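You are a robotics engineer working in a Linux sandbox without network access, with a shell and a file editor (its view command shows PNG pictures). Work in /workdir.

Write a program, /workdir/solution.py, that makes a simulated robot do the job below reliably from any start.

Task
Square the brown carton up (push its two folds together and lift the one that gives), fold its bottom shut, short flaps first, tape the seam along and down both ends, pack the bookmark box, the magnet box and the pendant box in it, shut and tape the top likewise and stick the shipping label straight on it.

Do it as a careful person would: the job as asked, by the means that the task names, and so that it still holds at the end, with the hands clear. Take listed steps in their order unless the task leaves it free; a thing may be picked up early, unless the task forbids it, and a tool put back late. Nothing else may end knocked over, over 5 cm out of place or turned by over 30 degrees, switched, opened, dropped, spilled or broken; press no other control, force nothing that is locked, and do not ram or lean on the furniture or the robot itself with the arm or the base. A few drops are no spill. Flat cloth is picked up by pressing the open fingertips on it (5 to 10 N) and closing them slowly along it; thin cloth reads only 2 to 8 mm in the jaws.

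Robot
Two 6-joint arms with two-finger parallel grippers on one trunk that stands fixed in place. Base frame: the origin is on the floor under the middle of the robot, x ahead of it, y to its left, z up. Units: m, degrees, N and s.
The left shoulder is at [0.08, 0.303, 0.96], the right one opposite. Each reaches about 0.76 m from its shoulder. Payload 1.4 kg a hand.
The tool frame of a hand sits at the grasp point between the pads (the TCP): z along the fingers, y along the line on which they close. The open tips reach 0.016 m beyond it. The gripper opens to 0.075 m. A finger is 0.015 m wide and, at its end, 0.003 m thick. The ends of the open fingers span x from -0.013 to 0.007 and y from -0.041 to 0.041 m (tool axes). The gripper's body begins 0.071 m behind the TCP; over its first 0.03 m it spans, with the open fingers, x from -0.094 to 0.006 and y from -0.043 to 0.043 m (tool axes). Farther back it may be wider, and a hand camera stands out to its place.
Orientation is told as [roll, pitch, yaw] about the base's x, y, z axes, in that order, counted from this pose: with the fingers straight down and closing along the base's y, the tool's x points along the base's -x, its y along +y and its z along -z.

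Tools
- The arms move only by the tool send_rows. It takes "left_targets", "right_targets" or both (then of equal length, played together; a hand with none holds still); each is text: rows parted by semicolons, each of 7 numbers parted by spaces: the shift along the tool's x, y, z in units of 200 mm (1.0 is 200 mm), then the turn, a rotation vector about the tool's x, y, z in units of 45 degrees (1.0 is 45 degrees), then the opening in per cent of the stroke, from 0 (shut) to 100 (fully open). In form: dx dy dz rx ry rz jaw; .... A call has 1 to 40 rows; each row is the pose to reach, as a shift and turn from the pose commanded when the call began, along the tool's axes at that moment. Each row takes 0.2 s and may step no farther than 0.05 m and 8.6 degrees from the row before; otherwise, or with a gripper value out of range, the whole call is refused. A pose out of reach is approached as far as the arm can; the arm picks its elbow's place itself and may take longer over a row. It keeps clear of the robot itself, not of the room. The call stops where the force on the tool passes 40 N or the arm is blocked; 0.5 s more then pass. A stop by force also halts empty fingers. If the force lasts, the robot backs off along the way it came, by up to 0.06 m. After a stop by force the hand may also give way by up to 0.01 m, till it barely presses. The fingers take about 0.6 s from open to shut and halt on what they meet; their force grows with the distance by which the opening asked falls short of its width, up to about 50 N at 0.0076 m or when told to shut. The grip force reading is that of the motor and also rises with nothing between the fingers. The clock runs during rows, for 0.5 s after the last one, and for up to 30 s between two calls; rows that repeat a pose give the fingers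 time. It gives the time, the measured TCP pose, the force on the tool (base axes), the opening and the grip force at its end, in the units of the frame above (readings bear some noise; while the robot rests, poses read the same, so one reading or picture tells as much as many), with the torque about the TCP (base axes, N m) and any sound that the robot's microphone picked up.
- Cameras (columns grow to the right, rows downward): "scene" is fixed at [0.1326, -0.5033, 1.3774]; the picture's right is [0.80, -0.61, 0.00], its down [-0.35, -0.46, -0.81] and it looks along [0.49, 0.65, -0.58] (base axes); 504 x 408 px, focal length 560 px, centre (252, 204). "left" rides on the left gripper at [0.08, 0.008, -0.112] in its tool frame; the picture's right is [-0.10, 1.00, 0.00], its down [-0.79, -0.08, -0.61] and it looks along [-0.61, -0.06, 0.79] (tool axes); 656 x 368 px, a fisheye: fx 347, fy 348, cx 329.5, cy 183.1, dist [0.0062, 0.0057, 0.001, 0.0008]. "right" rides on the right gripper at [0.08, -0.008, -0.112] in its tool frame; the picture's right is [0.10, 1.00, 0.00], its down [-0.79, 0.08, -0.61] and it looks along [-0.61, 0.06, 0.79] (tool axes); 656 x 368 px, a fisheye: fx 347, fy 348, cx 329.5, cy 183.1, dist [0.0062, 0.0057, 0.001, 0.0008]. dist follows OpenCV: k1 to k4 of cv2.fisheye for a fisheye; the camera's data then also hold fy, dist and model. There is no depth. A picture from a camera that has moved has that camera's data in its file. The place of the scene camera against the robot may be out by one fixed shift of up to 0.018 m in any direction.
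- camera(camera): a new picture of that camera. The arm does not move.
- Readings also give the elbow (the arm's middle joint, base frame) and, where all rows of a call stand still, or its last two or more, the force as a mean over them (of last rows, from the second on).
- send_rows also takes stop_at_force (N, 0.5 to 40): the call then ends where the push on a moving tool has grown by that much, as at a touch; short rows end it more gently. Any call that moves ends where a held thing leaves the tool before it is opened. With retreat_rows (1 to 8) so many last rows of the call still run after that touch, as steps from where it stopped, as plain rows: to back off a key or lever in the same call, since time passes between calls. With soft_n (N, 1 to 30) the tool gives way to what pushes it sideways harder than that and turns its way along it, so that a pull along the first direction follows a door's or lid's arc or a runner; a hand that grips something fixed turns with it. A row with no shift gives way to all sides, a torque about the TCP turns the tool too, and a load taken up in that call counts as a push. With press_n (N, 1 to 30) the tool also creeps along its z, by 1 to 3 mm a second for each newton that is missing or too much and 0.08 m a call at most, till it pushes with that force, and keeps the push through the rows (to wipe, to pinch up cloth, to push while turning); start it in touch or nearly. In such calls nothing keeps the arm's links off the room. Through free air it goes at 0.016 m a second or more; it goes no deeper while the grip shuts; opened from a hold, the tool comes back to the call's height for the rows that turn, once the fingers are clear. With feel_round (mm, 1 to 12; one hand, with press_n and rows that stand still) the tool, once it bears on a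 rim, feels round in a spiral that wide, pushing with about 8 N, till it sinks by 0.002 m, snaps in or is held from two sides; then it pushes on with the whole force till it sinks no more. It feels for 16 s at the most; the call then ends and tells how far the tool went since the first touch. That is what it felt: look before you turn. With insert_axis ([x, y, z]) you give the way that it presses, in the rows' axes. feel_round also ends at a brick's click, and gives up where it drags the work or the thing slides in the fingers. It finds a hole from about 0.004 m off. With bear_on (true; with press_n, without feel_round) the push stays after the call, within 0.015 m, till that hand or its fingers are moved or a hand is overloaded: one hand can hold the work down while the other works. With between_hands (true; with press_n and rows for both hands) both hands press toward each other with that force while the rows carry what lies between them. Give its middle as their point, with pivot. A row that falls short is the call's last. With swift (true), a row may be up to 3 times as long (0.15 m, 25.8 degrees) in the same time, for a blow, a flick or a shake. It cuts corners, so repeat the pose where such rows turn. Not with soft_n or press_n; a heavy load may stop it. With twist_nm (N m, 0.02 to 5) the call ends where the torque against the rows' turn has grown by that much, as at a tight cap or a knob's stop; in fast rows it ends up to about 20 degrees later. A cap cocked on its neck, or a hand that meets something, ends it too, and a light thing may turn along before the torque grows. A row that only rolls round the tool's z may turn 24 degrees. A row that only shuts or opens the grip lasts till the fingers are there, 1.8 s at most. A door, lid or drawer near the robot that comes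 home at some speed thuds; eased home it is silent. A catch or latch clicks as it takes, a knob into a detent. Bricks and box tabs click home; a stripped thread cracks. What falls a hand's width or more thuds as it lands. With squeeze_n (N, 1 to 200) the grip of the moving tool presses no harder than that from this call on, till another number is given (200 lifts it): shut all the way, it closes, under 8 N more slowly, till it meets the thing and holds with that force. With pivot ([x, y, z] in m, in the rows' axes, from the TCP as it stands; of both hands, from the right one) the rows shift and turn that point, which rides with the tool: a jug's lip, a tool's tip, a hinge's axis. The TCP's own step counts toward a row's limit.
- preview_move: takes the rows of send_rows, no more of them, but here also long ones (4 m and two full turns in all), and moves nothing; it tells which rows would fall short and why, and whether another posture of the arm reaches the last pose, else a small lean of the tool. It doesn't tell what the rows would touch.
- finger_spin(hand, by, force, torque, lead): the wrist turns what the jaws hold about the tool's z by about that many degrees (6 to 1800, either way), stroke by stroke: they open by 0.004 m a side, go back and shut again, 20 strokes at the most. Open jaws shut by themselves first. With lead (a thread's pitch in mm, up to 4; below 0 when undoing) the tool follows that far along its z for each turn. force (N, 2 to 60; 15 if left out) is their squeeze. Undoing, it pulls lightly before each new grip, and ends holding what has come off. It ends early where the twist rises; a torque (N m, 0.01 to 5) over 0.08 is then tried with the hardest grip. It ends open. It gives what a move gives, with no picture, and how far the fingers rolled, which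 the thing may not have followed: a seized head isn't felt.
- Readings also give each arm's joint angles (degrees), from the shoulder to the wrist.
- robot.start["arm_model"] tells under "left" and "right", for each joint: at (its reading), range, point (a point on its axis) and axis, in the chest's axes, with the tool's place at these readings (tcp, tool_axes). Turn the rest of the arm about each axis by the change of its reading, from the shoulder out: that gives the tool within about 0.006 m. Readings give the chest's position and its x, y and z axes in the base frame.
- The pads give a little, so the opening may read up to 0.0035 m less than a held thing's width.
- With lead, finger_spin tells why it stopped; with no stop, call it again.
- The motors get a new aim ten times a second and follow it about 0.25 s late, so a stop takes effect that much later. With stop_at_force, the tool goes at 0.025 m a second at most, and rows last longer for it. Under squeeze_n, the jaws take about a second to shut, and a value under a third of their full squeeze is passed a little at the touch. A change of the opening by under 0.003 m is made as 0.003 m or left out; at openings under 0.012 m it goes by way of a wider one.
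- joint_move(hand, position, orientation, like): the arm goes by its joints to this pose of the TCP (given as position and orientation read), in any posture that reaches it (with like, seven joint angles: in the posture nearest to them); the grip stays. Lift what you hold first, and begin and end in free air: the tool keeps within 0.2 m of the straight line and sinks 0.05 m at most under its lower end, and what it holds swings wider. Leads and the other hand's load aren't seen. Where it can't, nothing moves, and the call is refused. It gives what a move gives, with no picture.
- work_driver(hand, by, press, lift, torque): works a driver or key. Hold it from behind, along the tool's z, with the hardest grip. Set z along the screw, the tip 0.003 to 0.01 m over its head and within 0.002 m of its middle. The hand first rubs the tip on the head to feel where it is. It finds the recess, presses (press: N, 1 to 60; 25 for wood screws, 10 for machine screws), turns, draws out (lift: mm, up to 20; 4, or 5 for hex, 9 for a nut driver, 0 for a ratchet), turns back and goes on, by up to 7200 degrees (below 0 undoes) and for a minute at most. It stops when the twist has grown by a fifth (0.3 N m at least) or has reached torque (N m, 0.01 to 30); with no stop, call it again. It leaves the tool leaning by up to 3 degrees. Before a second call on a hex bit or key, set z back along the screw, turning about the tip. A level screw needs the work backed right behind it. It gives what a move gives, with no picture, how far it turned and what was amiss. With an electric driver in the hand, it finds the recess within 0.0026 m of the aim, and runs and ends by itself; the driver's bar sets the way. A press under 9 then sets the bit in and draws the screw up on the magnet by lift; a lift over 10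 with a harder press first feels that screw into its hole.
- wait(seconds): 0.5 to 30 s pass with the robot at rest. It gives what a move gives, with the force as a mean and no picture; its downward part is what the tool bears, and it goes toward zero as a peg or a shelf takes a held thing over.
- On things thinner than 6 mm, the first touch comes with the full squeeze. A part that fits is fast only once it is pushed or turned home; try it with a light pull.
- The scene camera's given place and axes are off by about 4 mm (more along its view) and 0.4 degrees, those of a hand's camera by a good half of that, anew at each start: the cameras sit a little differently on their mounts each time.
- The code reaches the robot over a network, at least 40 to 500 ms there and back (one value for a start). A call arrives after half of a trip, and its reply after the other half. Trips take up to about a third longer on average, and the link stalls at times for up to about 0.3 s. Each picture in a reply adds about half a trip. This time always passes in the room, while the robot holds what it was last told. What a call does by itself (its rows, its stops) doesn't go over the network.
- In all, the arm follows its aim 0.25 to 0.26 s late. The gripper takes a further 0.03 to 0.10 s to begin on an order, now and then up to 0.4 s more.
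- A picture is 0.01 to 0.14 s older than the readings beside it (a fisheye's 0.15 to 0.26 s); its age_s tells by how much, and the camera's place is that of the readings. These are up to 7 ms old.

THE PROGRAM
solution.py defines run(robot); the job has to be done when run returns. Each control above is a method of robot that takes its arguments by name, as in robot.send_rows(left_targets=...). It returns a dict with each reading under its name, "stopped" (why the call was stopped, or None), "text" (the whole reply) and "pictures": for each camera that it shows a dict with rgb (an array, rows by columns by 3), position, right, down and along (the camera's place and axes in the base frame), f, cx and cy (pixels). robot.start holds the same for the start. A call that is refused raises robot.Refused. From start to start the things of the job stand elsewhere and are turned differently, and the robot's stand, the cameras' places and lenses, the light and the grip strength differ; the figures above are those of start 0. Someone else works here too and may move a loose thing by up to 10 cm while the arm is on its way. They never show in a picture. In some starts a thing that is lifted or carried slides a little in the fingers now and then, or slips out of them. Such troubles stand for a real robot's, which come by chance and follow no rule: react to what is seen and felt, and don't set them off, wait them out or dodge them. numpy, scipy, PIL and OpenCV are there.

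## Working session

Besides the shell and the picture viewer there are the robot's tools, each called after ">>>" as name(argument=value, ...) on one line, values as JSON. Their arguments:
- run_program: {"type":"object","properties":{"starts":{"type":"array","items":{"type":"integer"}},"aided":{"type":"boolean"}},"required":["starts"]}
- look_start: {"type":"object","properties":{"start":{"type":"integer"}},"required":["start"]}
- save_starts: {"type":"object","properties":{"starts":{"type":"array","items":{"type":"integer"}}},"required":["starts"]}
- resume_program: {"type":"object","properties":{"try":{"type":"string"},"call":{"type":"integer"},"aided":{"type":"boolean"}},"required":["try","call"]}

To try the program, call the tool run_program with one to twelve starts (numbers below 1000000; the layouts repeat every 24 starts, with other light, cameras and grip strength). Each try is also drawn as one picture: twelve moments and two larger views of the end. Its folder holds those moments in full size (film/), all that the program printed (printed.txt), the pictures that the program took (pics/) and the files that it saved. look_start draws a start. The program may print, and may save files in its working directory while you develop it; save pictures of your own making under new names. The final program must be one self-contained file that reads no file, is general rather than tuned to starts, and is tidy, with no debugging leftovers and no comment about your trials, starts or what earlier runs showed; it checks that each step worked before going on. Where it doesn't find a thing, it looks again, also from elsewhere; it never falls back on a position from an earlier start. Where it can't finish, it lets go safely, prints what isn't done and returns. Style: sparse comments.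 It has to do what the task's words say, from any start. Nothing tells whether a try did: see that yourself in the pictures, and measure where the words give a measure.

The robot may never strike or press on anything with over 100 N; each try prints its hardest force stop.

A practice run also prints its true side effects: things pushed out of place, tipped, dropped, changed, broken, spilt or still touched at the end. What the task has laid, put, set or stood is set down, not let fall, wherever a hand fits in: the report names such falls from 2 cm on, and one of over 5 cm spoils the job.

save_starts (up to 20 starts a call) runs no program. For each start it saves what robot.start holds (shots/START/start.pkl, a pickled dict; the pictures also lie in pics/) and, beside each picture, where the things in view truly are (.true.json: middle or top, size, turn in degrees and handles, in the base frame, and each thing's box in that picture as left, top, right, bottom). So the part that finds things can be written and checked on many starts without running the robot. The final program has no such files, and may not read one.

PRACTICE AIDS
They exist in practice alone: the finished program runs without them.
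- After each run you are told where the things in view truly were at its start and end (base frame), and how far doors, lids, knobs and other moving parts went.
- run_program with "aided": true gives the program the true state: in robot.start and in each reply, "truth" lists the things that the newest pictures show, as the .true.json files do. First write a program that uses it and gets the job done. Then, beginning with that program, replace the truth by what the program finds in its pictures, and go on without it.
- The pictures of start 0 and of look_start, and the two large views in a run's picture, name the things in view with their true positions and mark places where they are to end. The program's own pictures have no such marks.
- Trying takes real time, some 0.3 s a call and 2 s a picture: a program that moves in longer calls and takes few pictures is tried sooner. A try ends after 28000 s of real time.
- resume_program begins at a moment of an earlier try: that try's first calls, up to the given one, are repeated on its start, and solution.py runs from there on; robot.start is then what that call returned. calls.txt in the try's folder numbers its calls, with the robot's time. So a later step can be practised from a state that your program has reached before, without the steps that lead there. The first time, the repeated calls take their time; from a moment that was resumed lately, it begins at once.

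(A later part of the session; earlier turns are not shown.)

```bash
cd /workdir && cat src/m_job.py
```

```text
# ---------------------------------------------------------------- the carton

def both(function):
    return {h: function(h) for h in HANDS}


class Job(Gun):
    def far_room(self, C, deck):
        """The room in the right arm's joints at the far flap."""
        poses = over_long_flap(C, "right", deck), on_long_flap(C, "right", deck, 0, off=0.015)
        return room("right", *[self.rig.corrected("right", T, -1) for T in poses])

    def choose_station(self):
        """The carton's place for folding, taping and packing."""
        fixed = self.blocks("carton", "gun", *BOXES)
        body = np.array([(x, y, 0.02, 0.001) for x in np.linspace(-HALF_L, HALF_L, 7) for y in np.linspace(-HALF_W, HALF_W, 5)])
        boxes = [lying(T, BOXES[name][1]) for name, T in self.boxes.items()]

        def score(C):
            deck, there = UPTURNED.height, placed(C, body)
            rooms = [room(h, on_short_flap(C, h, deck, 160, 4), on_long_flap(C, h, deck, 0, off=0.015)) for h in HANDS]
            rooms += [room("left", astride(C, deck + 0.08)), room("right", *packing_way(C, "bookmark", -7)), self.far_room(C, deck) / 2]
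            gun = placed(rolling(C, -0.145, 0.05, 86), GUN_BALLS)
            rim = self.on_table(there)
            need = min(min(rooms) * 0.002, max(rim, 0.012), beside(there, fixed) - 0.02, beside(gun, fixed), 0.02)
            return (need + 0.3 * min(beside(there, boxes) - 0.03, 0) + np.interp(rim, (-0.1, -0.025, 0.012, 0.06), (-0.1, -0.01, 0, 0.0015))
                    - 0.02 * norm(C[:2, 3] - (0.43, -0.13)))

        spots = [flat_pose(x, y, yaw) for x in np.arange(0.42, 0.5, 0.01) for y in np.arange(-0.23, -0.065, 0.01) for yaw in (-89, -85)]
        self.station, value = first_good(spots, score, 1)
        if value < -0.05:
            raise Failed("there is no place to work on the carton")

    def plan_sliding(self):
        """A pose of the flat carton in which both hands get at its folds, and their poses for sliding it there."""
        C, fixed = self.carton, self.blocks("carton", "gun", *BOXES)

        def score(F):
            return min(self.slack(h, [before_fold(F, h, z) for z in (0.008, 0.05)], fixed) for h in HANDS)

        def press_for(hand, places):
            options = [on_flat(hand, along, across, pitch) for pitch in (8, 16, 28, 40) for across in (-0.03, -0.07) for along in places]
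            return first_good(options, lambda press: self.slack(hand, [blend(C, F, s) @ press for s in (0, 0.5, 1)], fixed), 0.015)[0]

        if score(C) > 0.008:
            return C, {}
        F = first_good([blend(C, self.station @ pose((-0.03, 0.02, 0)), s) for s in (0.25, 0.4, 0.55, 0.7, 0.85, 1)], score, 0.02)[0]
        return F, {"left": press_for("left", (-0.04, 0.0)), "right": press_for("right", (0.19, 0.15))}

    def plan_squaring(self, C):
        """Choose where the raised carton is bent over; returns the room that the squaring takes."""
        fixed, ahead = self.blocks("carton", "gun", *BOXES), self.station @ pose((0, 0.036, 0))
        leaning = np.array([(x, y, z, 0.005) for x, z in ((-0.2, 0.09), (-0.11, 0.01), (0, 0.01)) for y in (-0.12, 0, 0.12)])

        def score(D):
            right = [at_fold(D, "right", *fold_at(86))] + [on_ridge(D, a, 6) for a in (88, 134)]
            return min(self.slack("right", right, fixed), self.slack("left", leaving_fold(D), fixed), beside(placed(D, leaning), fixed),
                       *[self.slack(h, [on_end(D, h, -0.034, HALF_W, 25, off=0.025)], BODY) for h in HANDS])

        within = sorted((C @ pose((s, 0, 0)) for s in np.arange(0.05, 0.111, 0.02)), key=lambda D: gap(D, ahead)[0])
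        D = self.bending = first_good([blend(D, ahead, s) for s in (0, 0.25, 0.5, 0.75, 1) for D in within], score, 0.012)[0]
        tube = D @ pose((0, -0.036, 0))
        return ([Block(blend(C, D, s), (HALF_L, FLAP_END - 0.005, 0.1)) for s in (0.5, 1)] + [Block(D, (0.13, 0.11, 0.1))]
                + [footprint(C, h, before_fold(C, h, 0.008)) for h in HANDS]
                + [Block(blend(tube, self.station, s), (HALF_L + 0.012, HALF_W + 0.015, 0.1)) for s in (0, 0.25, 0.5, 0.75)])

    def make_room(self):
        for _ in range(4):
            self.choose_station()
            C, (F, presses) = self.carton, self.plan_sliding()
            keep_out = self.plan_squaring(F) + [Block(self.station, (HALF_L + 0.02, HALF_W + 0.025, 0.1))]
            for way in [blend(C, F, s) for s in (0.5, 1) if presses]:
                keep_out += [Block(way @ pose(FLAT_BULK[0]), FLAT_BULK[1])] + [footprint(way, h, way @ presses[h]) for h in HANDS]
            self.rest("left")
            if self.gun_home is None:
                self.locate_gun(self.gun @ TURNING)
                self.gun_home = self.gun
            self.gun_turned = self.gun_spot(keep_out)
            self.turn_gun(self.gun_turned)
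            self.clear_table(keep_out)
            if self.find_flat_again() < 0.02:
                if not presses:
                    return
                self.drag(self.carton, F, presses, 6)
                self.carton = F
                self.find_flat_again()
                print("   slid", gap(C, F), gap(self.carton, F))  # DEBUG
        raise Failed("the flat carton does not come to lie within reach")

    def find_flat_again(self):
        before, found = self.carton, []
        self.bulk, self.form, self.shear = FLAT_BULK, None, 88.0
        for h in HANDS:
            if apart(self.partner(h), arm_balls(h, at_fold(before, h, 0.075, 0.2), 0)) < 0.05:
                self.rest(other(h))
            near = at_fold(self.carton, h, 0.075 + 0.15 * MIRROR[h], 0.12)
            found.append(self.seek(lambda views: find_flat(views[-1:]), "flat carton", h, apply(self.carton, FLAT_BULK[0]),
                                   distances=(0.28, 0.36), near=near))
        self.carton = blend(*found, 0.5)
        return gap(before, self.carton)[0]

    def feel_table(self, poses):
        """How far above or below these poses each hand meets the table: as measured, and as commanded."""
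        rig, found = self.rig, {}
        rig.move(speed=0.06, **{h: up(T, 0.012) for h, T in poses.items()})
        rig.move(speed=0.02, hold=1, **{h: up(T, 0.008) for h, T in poses.items()})
        first = both(lambda h: (rig.at[h][2, 3] - rig.cmd[h][2, 3], rig.force(h)[2]))
        for height in np.arange(0.007, -0.018, -0.0012):
            todo = [h for h in poses if h not in found]
            if not todo:
                return found
            rig.move(hold=1, **{h: up(poses[h], height) for h in todo})
            for h in todo:
                lag, force = np.subtract((rig.at[h][2, 3] - rig.cmd[h][2, 3], rig.force(h)[2]), first[h])
                if lag > 0.0012 and force > 2 or force > 7:
                    found[h] = (rig.at[h][2, 3] - poses[h][2, 3], height)
        raise Failed("the table is not felt")

    def reach_folds(self, angle):
        """Bring the hands over the folds, and once more if the flat carton seems to have moved meanwhile."""
        for check in (self.form is None, False):
            for h in HANDS:
                self.travel(h, before_fold(self.carton, h, 0.05, angle), jaw=0.0)
            seen = find_flat([self.rig.look("scene")]) if check else None
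            if seen is None or gap(seen, self.carton)[0] < 0.025:
                return
            print("   seems moved", gap(seen, self.carton))  # DEBUG
            if self.find_flat_again() > 0.02:
                self.make_room()

    def raise_fold(self, hardest, rise):
        """Push the folds together and lift the right one till the end walls stand; tells whether it gave."""
        flat = self.form is None
        first = 2 if flat else 90 - self.shear
        self.reach_folds(first)
        rig, C, D = self.rig, self.carton, self.bending
        felt = self.feel_table({h: before_fold(C, h, 0, first) for h in HANDS[:1 + flat]})
        print("   felt", felt)  # DEBUG
        C = C @ pose((-0.011, 0, 0))
        level = {"left": felt["left"][1] + 0.001, "right": felt["right"][0] + 0.0063 + rise if flat else 0.0}
        crease = level["right"]

        def at_folds(F, angle, lifted=0.0, slack=0.0):
            along, height = fold_at(angle)
            return {"left": at_fold(F, "left", FOLD_A, level["left"] + lifted, lifted * 400),
                    "right": at_fold(F, "right", along + slack, level["right"] + height)}

        def clamp(*stages, speed=0.03):
            paths = both(lambda h: [])
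            for angle, force, *rest in stages:
                F, lifted = rest or (C, 0)
                along, height = fold_at(angle)
                push, poses = unit(F[:3, 0] * (along + 0.11) + EZ * height) * force, at_folds(F, angle, lifted)
                for h, load in (("left", push * (1, 1, 0)), ("right", -push)):
                    paths[h].append(pushing(h, poses[h], (load, apply(poses[h], (0.007, 0, 0.016)))))
            stop = rig.move(speed=speed, hold=2, **paths)
            st(rig, str(stages[-1][:2])); rig.look("scene"); print("      ", angles())  # DEBUG
            return stop, norm(apply(rig.at["left"], TIP) - apply(rig.at["right"], TIP))

        for slack in (0.025, 0.023):
            rig.move(speed=0.03, hold=1, **at_folds(C, first, slack=slack))
            level["right"] = crease - (rig.at["right"][2, 3] - rig.cmd["right"][2, 3])
        clamp((first, 0))
        if flat:
            stop, span = clamp((2, 7))
            for force in np.linspace(8, hardest, 5):
                stop = stop or clamp((8, force))[0]
            if not stop:
                stop, shorter = clamp((14, 17), (20, 12), (30, 9), (35, 7), speed=0.05)
            if stop or shorter > span - 0.008:
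                clamp((8, 6), (2, 3), speed=0.05)
                rig.move(**both(lambda h: [before_fold(self.carton, h, z) for z in (0.01, 0.05)]))
                self.set_carton(self.carton, TUBE)
                return False
        clamp(*[stage for stage in ((40, 6), (50, 5), (60, 4), (70, 3), (80, 3), (86, 3)) if stage[0] > first], speed=0.06)
        clamp((86, 1.5, C, 0.012))
        clamp(*[(86, 2.5, blend(C, D, s), 0.012) for s in (0.25, 0.5, 0.75, 1)], speed=0.05)
        rig.move(right=[on_ridge(D, 88, 4), on_ridge(D, 97, 6)], speed=0.04, hold=2)
        rig.move(left=leaving_fold(D))
        self.set_carton(D, TUBE)
        return True

    def bend_over(self, seconds):
        """Bend the walls' creases well past square, so that they spring back to it."""
        rig, C = self.rig, self.carton
        rig.move(right=[on_ridge(C, a, 6) for a in (105, 115, 125, 134)], speed=0.05)
        rig.wait(seconds)
        rig.move(right=[on_ridge(C, a, 3) for a in (125, 115, 105)] + [on_ridge(C, 95, 0), up(on_ridge(C, 92, 0), 0.04)], speed=0.05)

    def square(self):
        for hardest, rise in ((26, 0), (26, 0.0015), (22, -0.001), (26, 0.0025), (28, 0), (26, 0.001)):
            if self.raise_fold(hardest, rise):
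                self.bend_over(20)
            if self.form is TUBE:
                self.measure("right", "left")
                if self.shear < 12:
                    return
            if self.shear > 78 and self.find_flat_again() > 0.02:
                self.make_room()
        raise Failed("the carton does not square up")

    def hinge(self, keys, force, weight):
        """Take the carton between two fingertips and lead them through keys of (frame, across, height, pitch)."""
        def eased(hand, frame, across, height, pitch):
            options = [pitch + more for more in sorted(range(-40, 33, 4), key=abs)]
            pitch, value = first_good(options, lambda p: self.slack(hand, [on_end(frame, hand, across, height, p, off=0.025)], BODY), 0.008)
            if value < 0:
                raise Failed("the carton stands out of reach")
            return frame, hand, across, height, pitch

        rig, ways = self.rig, both(lambda h: [eased(h, *key) for key in keys])
        print("   pitches", [[k[4] for k in way] for way in ways.values()])  # DEBUG
        for h in HANDS:
            self.travel(h, on_end(*ways[h][0], off=0.025), jaw=0.0)
        rig.move(speed=0.04, hold=2, **both(lambda h: [on_end(*ways[h][0], off=0.002), on_end(*ways[h][0], force)]))
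        st(rig, "squeezed")  # DEBUG
        top = min(5, len(keys) - 3)
        for part in (slice(1, top), slice(top, -1)):
            rig.move(speed=0.06, hold=2, **both(lambda h: [on_end(*key, force, 0, weight) for key in ways[h][part]]))
            if len(keys) > 6: rig.look("scene"); report(self); st(rig, "top")  # DEBUG
        rig.move(speed=0.03, hold=1, **both(lambda h: on_end(*ways[h][-1], force / 3)))
        rig.move(speed=0.05, **both(lambda h: [on_end(*ways[h][-1], off=off) for off in (0.003, 0.03)]))

    def stand_up(self):
        """Lift the tube off-centre, so that it swings bottom up, and rock it onto its top flaps."""
        keys = ((0, 0, HALF_W, 30), (0, 0, 0.125, 30), (0.15, -0.005, 0.16, 30), (0.4, -0.02, 0.178, 28), (0.9, -0.05, 0.19, 25),
                (1, -0.05, 0.177, 22), (1, -0.03, 0.171, 20), (1, -0.012, 0.165, 20), (1, 0, 0.161, 20), (1, 0, 0.153, 20))
        for force, across in ((6, -0.032), (8, -0.026), (7, -0.03), (10, -0.026), (6, -0.03)):
            if self.form is TALL:
                return self.settle()
            # The right fingertip grips a little higher, so that the squeeze works against the creases' spring.
            start, end = self.carton @ pose((0.0014, across, 0), rot(EY, -1)), self.station @ flat_pose(0, 0, 1, 0)
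            self.hinge([(blend(start, end, s), *key) for s, *key in keys], force, 1.2)
            self.recognise(TALL, TUBE)
            if self.form is TUBE:
                self.measure(*HANDS)
        raise Failed("the carton does not stand up")

    def rack(self):
        """Squeeze the standing tube back into square."""
        shear = self.shear
        E = self.carton @ flat_pose(0, 0, -shear / 2, 0)
        for h in HANDS:
            self.travel(h, racking(E, h, shear, off=0.025), jaw=0.0)
        for keys in (((shear, 0), (shear, 2), (0, 4)), ((0, 0), (0, 0, 0.03))):
            self.rig.move(speed=0.03, hold=4, **both(lambda h: [racking(E, h, *key) for key in keys]))
            st(self.rig, "racked"); self.rig.look("scene"); report(self)  # DEBUG
        self.carton = E

    def astray(self, place):
        return max(np.divide(gap(self.carton, place), (0.02, 6))) > 1 - 0.35 * stretch(place, "left")

    def settle(self):
        """Measure the carton, and bring it back into square and to its station if need be."""
        for _ in range(6):
            found = self.measure(*HANDS)
            if self.form is TALL and self.shear > 11:
                self.rack()
                continue
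            if not self.astray(self.station):
                return found
            height, lift = (0.085, 0.0) if self.form in (OPEN, SHUT, AJAR[SHUT], GAPING[SHUT]) else (0.16, 0.01)
            keys = ((self.carton, 0), (self.carton, lift), (self.station, lift), (self.station, 0), (self.station, 0))
< truncated lines 264-333 >
...  self.fold_short_flaps(form.height, seconds)
            C, last = self.carton, self.fold_long_flaps(form.height, holder)
            self.folded = max(self.folded, last)
            self.set_carton(C, (AJAR if self.folded > 78 else GAPING)[form])
            self.measure(*HANDS)
            done = last > 78 and not self.astray(C)
            # The carton slides toward the hand whose flap gives first.
            holder = HANDS[int((inv(C) @ self.carton)[1, 3] > 0)] if self.folded > 45 else None
            if not done: print("   holder", holder, (inv(C) @ self.carton)[:2, 3])  # DEBUG
            if self.astray(self.station):
                self.settle()
            if done:
                return
        raise Failed("the flaps do not fold down")

    def tape_lies(self, found, hand, line, side, need):
        """Whether tape covers a line on the carton; looks more closely if the pictures at hand don't show it."""
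        if any(tape_share(view, C, *line) > need for view, C in found):
            return True
        points, views = apply(self.carton, chain(*line[:2], 6)), []
        for _ in range(2):
            views += self.view_from(hand, points.mean(0), (0.24, 0.32), (55, 90) if side[2] else (25, 50),
                                    avoid=views, show=points, side=side)
            if views and tape_share(views[-1], self.carton, *line) > need:
                return True
        return False

    def tails_lie(self, found):
        return all(self.tape_lies([(view, C)], view.name, tail_line(self.form, view.name), -inward(C, view.name), 0.6)
                   for view, C in found)

    def seam_lies(self, found, deck):
        return self.tape_lies(found, "right", seam_line(deck), EZ, 0.85)

    def seal(self, form):
        for attempt in range(6):
            if attempt or self.form is not form:
                self.tape(form)
            if self.form is form or self.seam_lies(self.settle(), form.height):
                self.set_carton(self.carton, form)
                found = self.settle()
                if self.seam_lies(found, form.height) and self.tails_lie(found):
                    return
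            elif attempt % 2:
                self.shut(form)
        raise Failed("the tape does not stay on the seam")

    def turn_over(self):
        """Lift the carton off-centre twice: it swings onto its far side, and from there onto its bottom."""
        S, self.folded = self.station, 0.0
        for _ in range(6):
            if self.form is OPEN and self.feels_open():
                return self.settle()
            if self.form is OPEN:
                self.recognise(UPTURNED, LYING)
                self.measure(*HANDS)
            C = self.carton
            if self.form is UPTURNED:
                self.hinge([(C, -0.052, 0.115, 25), (C, -0.047, 0.145, 25), (C, -0.037, 0.17, 25), (C, -0.027, 0.186, 25),
                            (S, 0.022, 0.186, 25), (S, 0.0255, 0.165, 25), (S, 0.0255, 0.134, 25), (S, 0.0255, 0.124, 25)], 6, 1.2)
            else:
                self.hinge([(C, 0.004, 0.076, 32), (C, 0.004, 0.1, 32), (C, 0.008, 0.115, 32), (C, 0.012, 0.132, 30),
                            (S, 0, 0.132, 18), (S, 0, 0.092, 18), (S, 0, 0.08, 18)], 6, 1.2)
            self.recognise(UPTURNED, LYING, OPEN)
            if self.form is not OPEN:
                self.measure(*HANDS)
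        raise Failed("the carton does not turn over")

    def feels_open(self):
        """Whether the fingertips go in at the carton's top."""
        above, _, inside = [up(T, 0.02) for T in packing_way(self.carton, "bookmark", -7)[:3]]
        self.rest("left")
        self.travel("right", above, jaw=0.0)
        stop = self.rig.move(right=inside, speed=0.05, options={"stop_at_force": 9})
        st(self.rig, "feel", ["right"])  # DEBUG
        went_in = not stop and self.rig.at["right"][2, 3] < inside[2, 3] + 0.015
        self.rig.move(right=above)
        return went_in

    def recognise(self, *forms):
        """Tell from its outline and its tape which way up the carton stands near its station."""
        half = np.max([form.half for form in forms], 0) + (0.012, 0.03, 0.005)

        def guess(form):
            fits = [find_carton(view, form, near) for view in views]
            # Bottom up and upright have one outline; bottom up has to show its tape.
            merit = 10 * math.log(outline_cover(views, form, near)) - 0.25 * (form is UPTURNED)
            for view, (C, _, share) in zip(views, fits):
                merit += share + (0.5 * tape_share(view, C, *tail_line(form, view.name), 1.14) if form in TAILS else 0)
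            print("   merit", round(merit, 2))  # DEBUG
            return merit, blend(fits[0][0], fits[1][0], 0.5), form

        found = self.station
        for _ in range(2):
            self.carton = near = found
            self.form, self.bulk = forms[0], ((0, 0, half[2]), half)
            views = [self.view_carton(h, lambda views: views[-1]) for h in ("right", "left")]
            _, found, form = highest(map(guess, forms))
            if gap(near, found)[0] < 0.04:
                break
        self.set_carton(found, form)
        report(self)  # DEBUG

    def label_grasp(self, label, C=None):
        """How the left hand can peel the label off, and lay it on a carton at C, and with how much room."""
        blocks = self.blocks("label", "carton") + ([] if C is None else [Block(up(C, SHUT.half[2]), SHUT.half + 0.003)])

        def score(grasp):
            return min(self.slack("left", peeling(label, *grasp), blocks, LABEL_JAW),
                       1.0 if C is None else self.slack("left", laying(C, *grasp[:2]), self.blocks("carton")))

        return first_good([(side, twist, pitch, roll) for twist in (0, -12, 12, -24, 24) for side in (-1, 1)
                           for pitch, roll in ((30, 0), (30, 8), (30, -8), (24, 0))], score, 0.01)

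    def locate_label(self, hand, near):
        """Tells whether the label is where it was."""
        old = self.label
        self.label = self.seek(lambda views: find_label(views, old[:3, 3]), "label", hand, apply(old, (0, 0, FEEDER_TOP)),
                               distances=(0.2, 0.26), near=up(near, 0.06))
        return gap(old, self.label)[0] < 0.025

    def take_label(self):
        """Peel the label off its feeder; returns the poses for laying it."""
        rig, first = self.rig, None
        for _ in range(5):
            still = self.locate_label("left", peeling(self.label, *self.label_grasp(self.label, self.carton)[0])[2])
            grasp, value = self.label_grasp(self.label, self.carton)
            if not still or value < -0.004:
                continue
            self.travel("left", peeling(self.label, *grasp)[0], jaw=LABEL_JAW)
            close = fit_label([self.snapshot("left")], self.label)
            print("   label", grasp, value, None if close is None else (inv(self.label) @ close)[:3, 3])  # DEBUG
            if close is None or gap(close, self.label)[0] > 0.02:
                continue
            # A label that is part way out droops, and is gripped deeper.
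            first = close if first is None else first
            way = peeling(close @ pose(EX * np.clip((inv(close) @ first)[0, 3] / 2, 0, 0.02)), *grasp)
            rig.move(left=way[1:3], speed=0.04, hold=2)
            rig.play({"left": [(way[2], max(0.0, LABEL_JAW - 0.004 * k)) for k in range(1, 14)]}, squeeze_n=200)
            st(rig, "shut", ["left"]); self.snapshot("left")  # DEBUG
            rig.move(left=way[3:], speed=0.04)
            if fit_label([self.snapshot("left")], close, (12, 8, 5, 3)) is None:
                return laying(self.carton, *grasp[:2])
        raise Failed("the label cannot be taken")

    def lay_label(self):
        rig, C, way = self.rig, self.carton, self.take_label()

        def ease(pitch):
            return self.slack("right", [dabbing(C, pitch, x, -0.02, z) for x, z in ((-0.04, 0.07), (0.14, 0.07), (0.042, 0))], BODY)

        def dabs(*keys):
            return [dabbing(C, pitch, *key) for key in keys]

        pitch = first_good((8, 16, 24, 0, -8, -16), ease, 0.008)[0]
        self.travel("right", dabbing(C, pitch, 0.14, 0, 0.07), jaw=0.0)
        self.load["left"] = np.array([(x, 0, z, 0.025) for x in (-0.02, 0.02) for z in (0.03, 0.07, 0.1)])
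        self.travel("left", way[0])
        self.load["left"] = None
        rig.move(left=way[1:4], speed=0.03, hold=2)
        rig.move(right=dabs((0.03, 0, 0.025), (0.03, 0, 0.003), (0.03, 0, 0, 5)), speed=0.05, hold=2)
        rig.release("left", 0.008)
        rig.move(left=way[4:], speed=0.04)
        self.rest("left")
        spots = ((0, 0), (-0.04, 0.02), (-0.04, -0.02), (0, -0.02), (0.042, -0.02), (0.042, 0.02), (0, 0.02))
        keys = [(*spot, *press) for spot in spots for press in ((0.008, 0), (0, 6), (0, 6), (0.008, 0))]
        rig.move(right=dabs((0.03, 0, 0.01), *keys, (0.08, 0, 0.06)), speed=0.05)

    def label_place(self, label):
        """Where the carton leaves the left hand room for a label at this pose."""
        blocks = self.blocks("carton")
        rim = np.array([(x, y, 0.03, 0.001) for x in np.linspace(-HALF_L, HALF_L, 9) for y in np.linspace(-HALF_W, HALF_W, 7)])

        def score(C):
            there, need = placed(C, rim), 1.0
            if C is not self.carton:
                hands = [max(self.slack(h, [on_end(C, h, 0, 0.085, pitch, off=0.03)], blocks) for pitch in (20, 4)) for h in HANDS]
                need = min(beside(there, blocks), apart(there, placed(label, FEEDER_BALLS)), self.on_table(there) + 0.025, *hands)
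            return min(need, self.label_grasp(label, C)[1]) if need > 0 else -0.5

        moves = itertools.product((0, 0.03, -0.03), (0, -0.04, -0.08, -0.11, -0.14, -0.17), range(-30, 31, 10))
        places = [shifted(self.station @ flat_pose(0, 0, turn, 0), self.edge[:3, :2] @ shift)
                  for *shift, turn in sorted(moves, key=lambda m: math.hypot(m[0], m[1], m[2] * 0.003))]
        return first_good([self.carton] + places, score, 0.012)[0]

    def reach_label(self):
        """Shift the carton, and draw the label's feeder in if it stands too far away."""
        def near_enough(label, spare=0.015):
            return self.label_grasp(label @ pose(EX * spare))[1] > 0.002

        for _ in range(4):
            old, plan = self.label, None
            if not near_enough(old, 0):
                plan = self.drag_plan(old, FEEDER_BACK, FEEDER_BALLS, self.blocks("label", "carton"), near_enough)
            place = self.label_place(plan[2] if plan else old)
            if place is not self.carton:
                self.station = place
                self.settle()
            if plan is None:
                return
            hand, press, goal = plan
            self.rest(other(hand))
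            if self.locate_label(hand, old @ press):
                self.feeder_home = self.feeder_home or (self.label, {hand: press})
                self.drag(self.label, goal, {hand: press}, 11)
                self.label = goal
                self.locate_label(hand, goal @ press)
                print("   feeder", err(old, None), err(goal, None), err(self.label, None), err(self.carton, None))  # DEBUG

    def stick_label(self):
        for _ in range(3):
            self.reach_label()
            self.rest("right")
            self.measure("left")
            self.lay_label()
            middle, views = apply(self.carton, LABEL_PLACE), []
            for _ in range(2):
                views += self.view_from("right", middle, elevations=(65, 90), avoid=views)
                if views and white_at(views[-1], middle):
                    return
        raise Failed("the label does not stay on the carton")

    def tidy_up(self):
        if self.feeder_home:
            self.drag(self.label, *self.feeder_home, 11)
            self.label, self.feeder_home = self.feeder_home[0], None
        self.rest("right", "left")

    def recover(self):
        """Find the thing that has slipped from the fingers."""
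        if self.carried:
            hand, name = self.carried[:2]
            self.lost = hand, name, self.rig.at[hand][:3, 3] * (1, 1, 0) + EZ * TABLE
            self.load[hand], self.carried = None, None
        hand, name, below = self.lost
        self.back_off()
        self.rest(other(hand))
        if name == "gun":
            self.gun = self.hunt(find_gun, "tape gun", below)
        elif not (self.form is OPEN and self.lies_inside(name)):
            self.boxes[name] = self.hunt(lambda views: find_box(views, name), name + " box", below)
        self.lost = None

    def regroup(self):
        self.let_go()
        if self.form is not None:
            self.measure(*HANDS)

    def attempt(self, step):
        """Do a step; after a slip or a failure, sort things out and take it up again."""
        remedy, slips = None, []
        while True:
            try:
                if remedy:
                    remedy()
                return step()
            except Failed as reason:
                print("  SLIPPED" if isinstance(reason, Slipped) else "  Failed", reason, self.carried and self.carried[1], self.rig.at["right"][:3, 3])  # DEBUG
                slips.append(isinstance(reason, Slipped) and self.carried is not None)
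                remedy = self.recover if slips[-1] or self.lost else self.regroup
                if len(slips) > 6 or slips.count(False) > 2 or self.station is None:
                    raise

    def let_go(self):
        self.back_off()
        if self.carried and self.carried[1] == "gun":
            self.put_gun(self.carried[2])
        elif self.carried:
            self.set_down(*self.carried)
        self.rest("right", "left")

    def steps(self):
        yield "finding the things", self.survey
        yield "making room", self.make_room
        yield "squaring the carton up", self.square
        yield "standing it bottom up", self.stand_up
        yield "shutting its bottom", lambda: self.shut(UPTURNED)
        yield "taping its bottom", lambda: self.seal(UPTURNED)
        yield "turning it over", self.turn_over
        for name in BOXES:
            yield f"packing the {name} box", lambda name=name: self.pack(name)
        yield "shutting its top", lambda: (self.settle(), self.shut(SHUT))
        yield "taping its top", lambda: self.seal(SHUT)
        yield "putting the tape gun back", lambda: self.turn_gun(self.gun_home)
        yield "sticking the label on", self.stick_label
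        yield "tidying up", self.tidy_up


def run(robot):
    job = Job(robot)
    steps = list(job.steps())
    try:
        while steps:
            job.attempt(steps[0][1])
            steps.pop(0)
    except Exception as reason:
        print(f"Stopped: {reason}. Not done: {', '.join(name for name, _ in steps)}.")
        try:
            job.let_go()
        except Exception as reason:
            print(f"The hands are not clear: {reason}.")
```

```bash
cd /workdir && sed -n 262,336p src/m_job.py
```

```text
            height, lift = (0.085, 0.0) if self.form in (OPEN, SHUT, AJAR[SHUT], GAPING[SHUT]) else (0.16, 0.01)
            keys = ((self.carton, 0), (self.carton, lift), (self.station, lift), (self.station, 0), (self.station, 0))
            self.hinge([(C, 0, height + z, 20) for C, z in keys], 7, 1.2 if lift else 0)
            self.carton = self.station
        raise Failed("the carton does not stay in its place")

    def fold_short_flaps(self, deck, seconds):
        """Both together, as far past level as the contents allow, so that they spring back to it."""
        rig, C = self.rig, self.carton

        def reached(hand):
            return min(range(45, 161, 5), key=lambda a: norm(apply(on_short_flap(C, hand, deck, a), TIP) - apply(rig.at[hand], TIP)))

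        for h in HANDS:
            self.travel(h, on_short_flap(C, h, deck, 0, off=0.025), jaw=0.0)
        rig.move(speed=0.05, **both(lambda h: on_short_flap(C, h, deck, 0, off=0.003)))
        keys = [(a, 1.5) for a in range(15, 121, 15)] + [(135, 3.5), (145, 4.5), (155, 5.5)]
        rig.move(speed=0.04, **both(lambda h: [on_short_flap(C, h, deck, *key) for key in keys[:6]]))
        stop = rig.move(speed=0.04, hold=1, options=GENTLY, **both(lambda h: [on_short_flap(C, h, deck, *key) for key in keys[6:]]))
        for h in [h for h in HANDS if stop and h not in stop]:
            rig.move(speed=0.04, hold=1, options=GENTLY, **{h: [on_short_flap(C, h, deck, *key) for key in keys if key[0] >= reached(h)]})
        rig.wait(seconds)
        st(rig, "short"); rig.look("scene"); print("      ", angles())  # DEBUG
        rig.move(speed=0.05, **both(lambda h: [on_short_flap(C, h, deck, min(a, reached(h))) for a in range(150, 40, -15)]
                                    + [up(on_short_flap(C, h, deck, 45, off=0.02), 0.04)]))

    def fold_long_flaps(self, deck, holder):
        """Both together, or one while the holder pins the carton by the other; returns the angle up to which the fingers had them."""
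        rig, C, hands = self.rig, self.carton, [h for h in HANDS if h != holder]

        def at(hand, angle, force=0.0):
            return on_long_flap(C @ pose((0, -0.003 * angle / 90, 0)), hand, deck, angle, force)

        for h in ("right", "left"):
            self.travel(h, over_long_flap(C, h, deck), jaw=0.0)
        rig.move(speed=0.05, **both(lambda h: [on_long_flap(C, h, deck, 0, off=off) for off in (0.015, 0.002)]))
        marks = np.arange(-10, 105, 1.0)
        tips = [np.array([apply(at(h, a), TIP) for a in marks]) for h in hands]
        angle, lags, forces = 20.0 if holder else 0.0, np.zeros(len(hands)), np.full(len(hands), 3.0)
        if holder:
            rig.move(speed=0.05, **both(lambda h: at(h, 25)))
            rig.move(speed=0.04, hold=2, **{holder: [at(holder, a, 2) for a in (40, 55, 70, 85)] + [at(holder, 90, 12)]})
            st(rig, "held"); rig.look("scene"); report(self)  # DEBUG
        for _ in range(48):
            goal = min(angle + (9 if 20 < angle < 50 else 12), 93)
            if rig.move(speed=0.05, hold=1, **{h: at(h, goal, force) for h, force in zip(hands, forces)}):
                break
            each = marks[[np.linalg.norm(way - apply(rig.at[h], TIP), axis=1).argmin() for h, way in zip(hands, tips)]]
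            rig.look("scene"); print(f"     goal {goal:.0f} F {forces.round(1)}", each, angles())  # DEBUG
            leapt = angle > 25 and lags.max() > -1 and each.min() > goal + 4
            lags = goal - each - 3
            # Up to about 30 degrees the flaps may wedge on the short ones, and then give way at once.
            forces = np.clip(forces + 0.2 * lags + 0.12 * lags.mean(), 2, np.interp(each.mean(), (20, 29, 36, 48), (11, 7, 7, 11)))
            if not holder and (leapt or angle > 55 and forces[1] > forces[0] + 2):
                angle = min(angle, 70)
                break
            angle = each.min()
            if angle > 84:
                break
        if angle > 78:
            rig.wait(8)
        back = [a for a in (75, 60, 45) if a < angle or holder] + [min(angle, 35)]
        rig.move(speed=0.06, **both(lambda h: [at(h, a if h == holder else min(a, angle)) for a in back]
                                    + [up(on_long_flap(C, h, deck, back[-1], off=0.015), 0.04)]))
        return angle

    def shut(self, form):
        """Fold the flaps of one face; the short ones are passed over once the long ones stand at an angle."""
        holder = None
        for seconds in [20] + [30] * 8:
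            if self.folded < 20:
                self.fold_short_flaps(form.height, seconds)
            C, last = self.carton, self.fold_long_flaps(form.height, holder)
            self.folded = max(self.folded, last)
            self.set_carton(C, (AJAR if self.folded > 78 else GAPING)[form])
```

```bash
cd /workdir && cat src/l_gun.py
```

```text
# ---------------------------------------------------------------- the tape gun

GUN_JAW = 0.05
END, TAIL = HALF_L + 0.008, 0.052


class Gun(Boxes):
    def gun_spot(self, keep_out):
        """A place and a turn in which the gun can be set down with one grasp and taken with the other."""
        blocks, home = self.blocks("gun"), flat_pose(*self.gun_home[:2, 3], self.facing)
        spots = [home @ flat_pose(x, y, yaw, 0) for x in np.arange(-0.2, 0.081, 0.02)
                 for y in np.arange(-0.12, 0.061, 0.02) for yaw in range(40, 111, 7)]

        def score(G):
            balls, moved = placed(G, GUN_BALLS), np.abs(apply(inv(home), G[:3, 3]))
            holds = [up(G @ grasp, z) for grasp in (TURNING, WORKING) for z in (0, 0.08)]
            need = min(room("right", *holds) * 0.002, beside(balls, blocks + keep_out), self.on_table(balls[6:]) - 0.029, 0.022)
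            return need - moved @ (0.01, 0.03, 0)

        G, value = first_good(spots, score, 1)
        if value < 0:
            raise Failed("there is no room to turn the tape gun")
        return G

    def locate_gun(self, H):
        self.gun = self.inspect(find_gun, self.gun, "tape gun", "right", H, apply(self.gun, (-0.04, -0.01, 0.045)), STROKE,
                                apply(self.gun, np.vstack(GUN_RED)))

    def can_grasp(self, G, grasp):
        return G[2, 2] > 0.9 and self.slack("right", [G @ grasp, up(G @ grasp, 0.06)], self.blocks("gun"), GUN_JAW) > 0.004

    def take_gun(self, grasp):
        """Tells whether the gun is in the hand, which then stands a little above its place."""
        rig = self.rig
        self.locate_gun(self.gun @ grasp)
        G = self.gun
        if not self.can_grasp(G, grasp):
            return False
        self.travel("right", up(G @ grasp, 0.06), jaw=GUN_JAW)
        if not rig.move(right=up(G @ grasp, 0.002), speed=0.05, hold=1, options=GENTLY):
            if 0.017 < rig.grip("right", 200) < 0.026:
                self.gun, self.carried = None, ("right", "gun", G, grasp)
                rig.look("right")  # DEBUG
                self.load["right"] = placed(inv(grasp), GUN_BALLS)
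                rig.move(right=[bearing_gun(up(G, z), grasp) for z in (0.003, 0.04)], speed=0.05, hold=1)
                return True
        rig.release("right", GUN_JAW)
        rig.move(right=up(G @ grasp, 0.08))
        return False

    def put_gun(self, G):
        rig, grasp = self.rig, self.carried[-1]
        self.travel("right", bearing_gun(up(G, 0.04), grasp))
        rig.move(right=[bearing_gun(up(G, 0.002), grasp), up(G @ grasp, 0.002)], speed=0.04, hold=1)
        rig.release("right", GUN_JAW)
        self.gun, self.load["right"], self.carried = G, None, None
        rig.move(right=up(rig.cmd["right"], 0.08))

    def turn_gun(self, G):
        """Bring the gun to this pose on the table, in stages if no one grasp does it, and see that it lies there."""
        def stage(now):
            turn = wrap(heading(now[:3, 0]) - heading(G[:3, 0]))
            holds = [grasp for grasp in GUN_GRASPS if self.can_grasp(now, grasp)]
            goals = [G @ flat_pose(0, 0, turn * s, 0) for s in (0, 0.25, 0.5, 0.75)]
            return next(((goal, grasp) for goal in goals for grasp in holds if self.can_grasp(goal, grasp)), None)

        def handy(S, share=1.0, turns=(0,)):
            there, now, goal = (self.leftward(T[:3, 3]) for T in (S, self.gun, G))
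            return (self.on_table(S[:3, 3]) > 0.08 and there > min(now, goal) - 0.01 and stage(S)
                    and all(stage(blend(self.gun, S, share) @ flat_pose(0, 0, a, 0)) for a in turns))

        for _ in range(10):
            if self.gun[2, 2] < 0.9:
                self.locate_gun(by_handle(self.gun_turned, 0, 1, 0))
                if self.gun[2, 2] < -0.9:
                    self.right_gun()
                elif self.gun[2, 2] < 0.9 and not self.draw_gun_in():
                    self.tip_gun()
                continue
            off, plan = gap(self.gun, G), stage(self.gun)
            if off[0] < 0.02 and off[1] < 7:
                return
            if plan is None:
                self.drag_gun(lambda S: handy(S, 0.65, (-12, 12)), lambda S: gap(S, G)[0] < off[0] - 0.08, handy)
            elif self.take_gun(plan[1]):
                self.put_gun(plan[0])
                self.locate_gun(self.gun @ plan[1])
        raise Failed("the tape gun cannot be moved")

    def drag_gun(self, *tests):
        face = OVERTURNED if self.gun[2, 2] < 0 else np.eye(4)
        before, balls = self.gun @ face, placed(face, GUN_BALLS)
        plan = next(filter(None, (self.drag_plan(before, HUB, balls, self.blocks("gun"), test) for test in tests)), None)
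        if plan is None:
            raise Failed("the tape gun lies out of reach")
        hand, press, goal = plan
        self.locate_gun(before @ press)
        if np.all(np.less(gap(before, self.gun @ face), (0.02, 20))):
            self.drag(self.gun @ face, goal, {hand: press}, 11)
            self.gun = goal @ face
            self.locate_gun(goal @ press)

    def plan_righting(self):
        """The hand's poses for lifting the overturned gun and for laying it down, and the place for that."""
        G, blocks, middle = self.gun, self.blocks("gun"), apply(self.station, (0.3, -0.05, 0))
        goals = [flat_pose(*middle[:2] + (x, y), yaw) for yaw in sorted(range(-120, 240, 30), key=lambda yaw: abs(yaw - 50))
                 for x in (0.1, 0.05, 0.15, 0) for y in (0, -0.05, 0.05, -0.1)]
        goals = [S for S in goals if min(beside(placed(S, GUN_BALLS), blocks), self.on_table(placed(S, GUN_BALLS[6:])) - 0.03) > 0.02]

        def fits(way):
            return self.slack("right", [up(T, z) for T in way for z in (0, 0.04)], blocks, GUN_JAW) > 0.006

        tilts = (0, 25, -25, 50, -50)
        for turn, pull, low, high, side in itertools.product((0, -35, 35, -70, 70), (0, 0.5, 1), tilts, tilts, (1, -1)):
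            A, B = by_handle(G, 0, side, low), by_handle(G @ flat_pose(0, 0, turn, 0), 90, side, high)
            B[:2, 3] = A[:2, 3] + pull * (middle - A[:3, 3])[:2]
            rising = [A, up(blend(A, B, 0.4), 0.08), B]
            for S, last in itertools.product(goals, (0, 25, -25)) if fits(rising) else ():
                sinking = [by_handle(S, angle, -side, tilt) for angle, tilt in np.linspace((60, 30 - high), (0, last), 5)]
                if fits(sinking):
                    print("   righting", err(G, None), err(S, None), pull, low, high, side, last)  # DEBUG
                    return rising, sinking, S
        return None

    def right_gun(self):
        """Lift the overturned gun loosely by its handle's end, so that it swings nose down, and lay it on its other side."""
        plan, far = self.plan_righting(), gap(self.gun @ OVERTURNED, self.posture("right"))[0]
        if plan is None:
            return self.drag_gun(lambda S: self.on_table(S[:3, 3]) > 0.08 and gap(S, self.posture("right"))[0] < far - 0.04)
        rig, (rising, sinking, goal) = self.rig, plan
        self.travel("right", up(rising[0], 0.05), jaw=GUN_JAW)
        if not rig.move(right=rising[0], speed=0.05, hold=1, options=GENTLY) and 0.017 < rig.grip("right", 9) < 0.026:
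            grasp = inv(upended(goal, 60)) @ sinking[0]
            self.gun, self.carried, self.load["right"] = None, ("right", "gun", goal, grasp), placed(inv(grasp), GUN_BALLS)
            rig.move(right=rising[1:] + [up(rising[-1], 0.04)], speed=0.05, hold=5)
            rig.grip("right", 200)
            self.travel("right", bearing_gun(up(upended(goal, 60), 0.04), grasp))
            rig.move(right=sinking[0], speed=0.04)
            rig.grip("right", 9)
            rig.move(right=sinking[1:], speed=0.05, hold=1)
            self.gun, self.carried, self.load["right"] = goal, None, None
        rig.release("right", GUN_JAW)
        rig.move(right=up(rig.cmd["right"], 0.05))
        self.locate_gun(rig.cmd["right"])

    def draw_gun_in(self):
        """If the gun stands on its edge near the table's rim, take it across its roll and draw it in; tells whether it did."""
        rig, G, blocks = self.rig, self.gun, self.blocks("gun")
        hub = apply(G, (*HUB[:2], 0.029))
        shift = apply(self.edge, np.maximum(apply(inv(self.edge), hub), (0.18, -0.47, 0))) - hub
        holds = [tip_at(hub, aim(-EZ, side * np.cross(EZ, G[:3, 2])) @ rot(EY, tilt)) for tilt in (0, 25, -25, 45, -45) for side in (1, -1)]
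        T, value = first_good(holds, lambda T: self.slack("right", [up(T, 0.07), T, shifted(T, shift)], blocks, STROKE), 0.015)
        if norm(shift) < 0.06 or value < 0 or beside(placed(shifted(G, shift), GUN_BALLS), blocks) < 0:
            return False
        self.travel("right", up(T, 0.07), jaw=STROKE)
        if not rig.move(right=T, speed=0.04, hold=1, options=GENTLY) and rig.grip("right", 12) > 0.04:
            self.gun, self.carried = None, ("right", "gun", G, inv(G) @ T)
            rig.move(right=shifted(T, shift), speed=0.04)
            self.gun, self.carried = shifted(G, shift), None
        rig.release("right", STROKE)
        rig.move(right=up(rig.cmd["right"], 0.07), speed=0.05)
        return True

    def tip_gun(self):
        """Lay the gun that stands on its edge onto its plate, or onto its hub if only that side is free."""
        G, blocks = self.gun, self.blocks("gun")

        def way(side, hand, bearing, tilt, face):
            point, push = apply(G, (*HUB[:2], 0.029 + 0.024 * side)) + EZ * 0.04, -side * G[:3, 2]
            R = pressing(point, bearing, tilt, face)[:3, :3]
            keys = ((-0.03, 0.05), (-0.03, -0.02), (-0.014, -0.02), (0.035, 0.015), (0.08, 0.015), (0.08, 0.05))
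            return [tip_at(point + push * s + EZ * z, R) for s, z in keys]

        def score(option):
            fallen = placed(G, GUN_BALLS) * (1, 1, 0, 1) + (*(-0.07 * option[0] * G[:2, 2]), TABLE + 0.029, 0)
            poses = way(*option)
            return min(beside(fallen, blocks) + 0.01, self.on_table(fallen[6:]), self.slack(option[1], poses, blocks),
                       self.slack(option[1], poses[:2], gun_blocks(G)))

        option, value = first_good(list(itertools.product((1, -1), ("right", "left"), range(0, 360, 30), (10, 35, 55), (1, -1))), score, 0.01)
        print("   tipping", option, value)  # DEBUG
        if value < -0.02:
            raise Failed("the tape gun stands out of reach")
        hand, poses = option[1], way(*option)
        self.rest(other(hand))
        self.travel(hand, poses[0], jaw=0.0)
        self.rig.move(speed=0.04, **{hand: poses[1:]})
        self.gun = self.hunt(find_gun, "tape gun", apply(poses[-2], TIP) - EZ * 0.06)

    def hold_gun(self):
        for _ in range(4):
            if not self.can_grasp(self.gun, WORKING):
                self.turn_gun(self.gun_turned)
            if self.take_gun(WORKING):
                return
        raise Failed("the tape gun cannot be taken")

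    def steadying_for(self, C, deck):
        """The gun's lean for the left end wall, and two poses for the left hand clear of it: one waiting, one holding."""
        sweeps, blocks = {}, self.blocks("carton")
        for lean in (56, 62, 68, 74, 80, 86):
            guns = [rolling(C, a, deck + z, lean) for a, z in ((-0.1, 0.012), (-0.13, 0), (-0.125, -TAIL), (-0.14, -TAIL))]
            body = np.vstack([placed(G, GUN_BALLS) for G in guns])
            if min(self.slack("right", [G @ WORKING for G in guns], blocks, 0.022), beside(body, blocks)) > 0.006:
                sweeps[lean] = np.vstack([body] + [arm_balls("right", self.rig.corrected("right", G @ WORKING, -1), 0.022) for G in guns])
        if not sweeps:
            raise Failed("the tape gun does not reach the carton's left end")
        top, dice = [Block(up(C, deck / 2), (0.114, 0.079, deck / 2))], np.random.default_rng(0)
        low, high = vec(-0.06, -0.055, -70, 35, -120), vec(0.05, -0.03, 20, 80, 60)

        def score(style):
            poses = [steadying(C, deck + z, style) for z in (0, 0.025)]
            worst = min(room("left", *poses) * 0.001 - 0.01, beside(arm_balls("left", poses[0], 0), top) - 0.004)
            if worst < 0:
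                return worst - 0.1, 0
            balls = arm_balls("left", self.rig.corrected("left", up(poses[0], 0.01), -1), 0)
            return max((min(apart(balls, sweep), 0.05) - 0.0003 * abs(lean - 68), lean) for lean, sweep in sweeps.items())

        style = max(dice.uniform(low, high, (200, 5)), key=score)
        best = score(style)
        for size in np.geomspace(0.1, 0.02, 150):
            trial = np.clip(style + (high - low) * dice.normal(0, size, 5), low, high)
            style, best = max((style, best), (trial, score(trial)), key=lambda pair: pair[1])
        print("   steadying", best, style)  # DEBUG
        if best[0] < 0.003:
            raise Failed("the left hand cannot steady the carton")
        leaving = [arm_balls("right", taping(C, *key), 0.022) for key in tearing_off(deck, best[1])]
        waits = [self.posture("left", a, b, 85, 55) for a in (10, 0, -8, -15, -25, -35) for b in (-10, -25)]
        aside = first_good(waits, lambda T: self.slack("left", [T], blocks, partner=np.vstack(leaving + [sweeps[best[1]]])), 0.04)[0]
        print("   aside", solve_arm("left", aside)[0][:2], self.slack("left", [aside], blocks, partner=np.vstack(leaving + [sweeps[best[1]]])))  # DEBUG
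        return best[1], aside, style

    def roller(self):
        return apply(inv(self.carton) @ self.rig.at["right"] @ inv(WORKING), ROLLER)

    def roll(self, *keys):
        """Lead the gun through keys of taping(); tells whether that ran out tape in one piece."""
        rig, rig.heard = self.rig, ""
        stop = rig.move(right=[taping(self.carton, *key) for key in keys], speed=0.04, turn=20, hold=1)
        print("     roll", (self.roller() * 1000).round(), (rig.force("right") + EZ * 4.7) @ self.carton[:3, :3], rig.heard)  # DEBUG
        return not stop and "rip" in rig.heard and "snap" not in rig.heard

    def meet_wall(self, along, height, lean, force):
        """Press the roller on an end wall; returns where it meets it."""
        for _ in range(3):
            self.roll((along, height, lean, force, 0 if along > 0 else 180))
            before, along = along, self.roller()[0]
            if abs(along - before) < 0.004:
                break
        return along

    def first_half(self, deck, C):
        """Up the right end wall and along the seam, while the left hand keeps the flaps down."""
        rig, axle = self.rig, deck + 0.012
        self.travel("right", taping(C, END + 0.04, deck - TAIL + 0.01, 0))
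        self.travel("left", astride(C, deck + 0.08), jaw=STROKE)
        self.snapshot("left")  # DEBUG
        rig.move(left=astride(C, deck + 0.02), speed=0.05)
        rig.move(left=[astride(C, deck + 0.005), astride(C, deck, 13)], speed=0.04, hold=1, jaw=0.044)
        self.snapshot("left"); self.rig.look("right"); print("    ", true_roller(self))  # DEBUG
        for across in (-0.007, -0.023, 0.009, -0.037, 0.023):
            self.carton = C @ pose((0, across, 0))
            self.roll((END + 0.012, deck - TAIL, 0))
            wall = self.meet_wall(END, deck - TAIL, 0, 6)
            good = self.roll((wall, deck - 0.03, 0, 6.5, 0))
            print("    ", true_roller(self))  # DEBUG
            if good:
                break
        self.carton = C @ pose((wall - END, across, 0))
        good = good and self.roll((END, deck - 0.005, 0, 6, 0), (END - 0.002, axle + 0.002, 0, 4.5, 15), (0.1, axle + 0.002, 0, 5, 70))
        if good and self.roller()[0] > 0.104:
            self.roll((0.106, axle + 0.016, 0), (0.098, axle + 0.012, 0), (0.098, axle, 0, 5))
        good = (good and self.roller()[0] < 0.105 and self.roll((0.09, axle, 0, 9), (0.01, axle, 0, 10))
                and abs(self.roller()[2] - axle + 0.004) < 0.016)
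        print("    ", true_roller(self))  # DEBUG
        if not good:
            along, _, height = self.roller()
            self.roll((along + 0.012, height + 0.005, 0), (along + 0.02, deck + 0.1, 0))
        rig.move(left=[astride(C, deck + 0.005), astride(C, deck + 0.05, along=-0.11)], speed=0.08)
        return good

    def second_half(self, deck, C, lean, aside, style):
        """On along the seam and down the left end wall, where the left hand steadies the carton."""
        rig, axle = self.rig, deck + 0.012
        self.bulk = ((0, 0, deck / 2), (HALF_L, HALF_W, deck / 2))
        self.travel("left", aside, jaw=0.0)
        good = self.roll((-0.04, axle, lean * 0.15, 9), (-0.075, axle, lean * 0.5, 8), (-0.09, axle, lean, 7))
        if good:
            level = min(deck, self.roller()[2] - 0.008)
            self.travel("left", steadying(C, deck + 0.025, style))
            rig.move(left=[steadying(C, deck + 0.002, style), steadying(C, deck, style, 12)], speed=0.04, hold=1)
            for wide in (0.008, 0.018):
                self.roll((-0.11, axle, lean, 6), (-END - wide, level + 0.007, lean, 4), (-END - wide / 2, level - 0.013, lean, 2, 180))
                wall = self.meet_wall(-END, level - 0.017, lean, 5)
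                if self.roller()[2] < level - 0.003:
                    break
            good = self.roller()[2] < level - 0.003 and self.roll((wall, level - TAIL, lean, 5.5, 180))
            self.roll((wall - 0.016, self.roller()[2], lean))
            rig.move(left=[steadying(C, deck + 0.002, style), steadying(C, deck + 0.018, style)], speed=0.06)
            self.travel("left", aside)
        self.roll((-0.138, max(self.roller()[2], deck - 0.01), lean), *tearing_off(deck, lean))
        return good

    def tape(self, form):
        """One strip from wall to wall, torn off as the gun leaves; the carton takes the form only if that is whole."""
        self.hold_gun()
        C, deck = self.carton, form.height
        self.measure("left")
        if gap(C, self.carton)[0] < 0.02 and gap(C, self.carton)[1] < 7:
            self.carton = C
            plan = self.steadying_for(C, deck)
            good = self.first_half(deck, C) and self.second_half(deck, C, *plan)
            self.rig.look("scene"); print("   taped", good, angles())  # DEBUG
            self.set_carton(self.carton, form if good else AJAR[form])
        self.put_gun(self.gun_turned)
```

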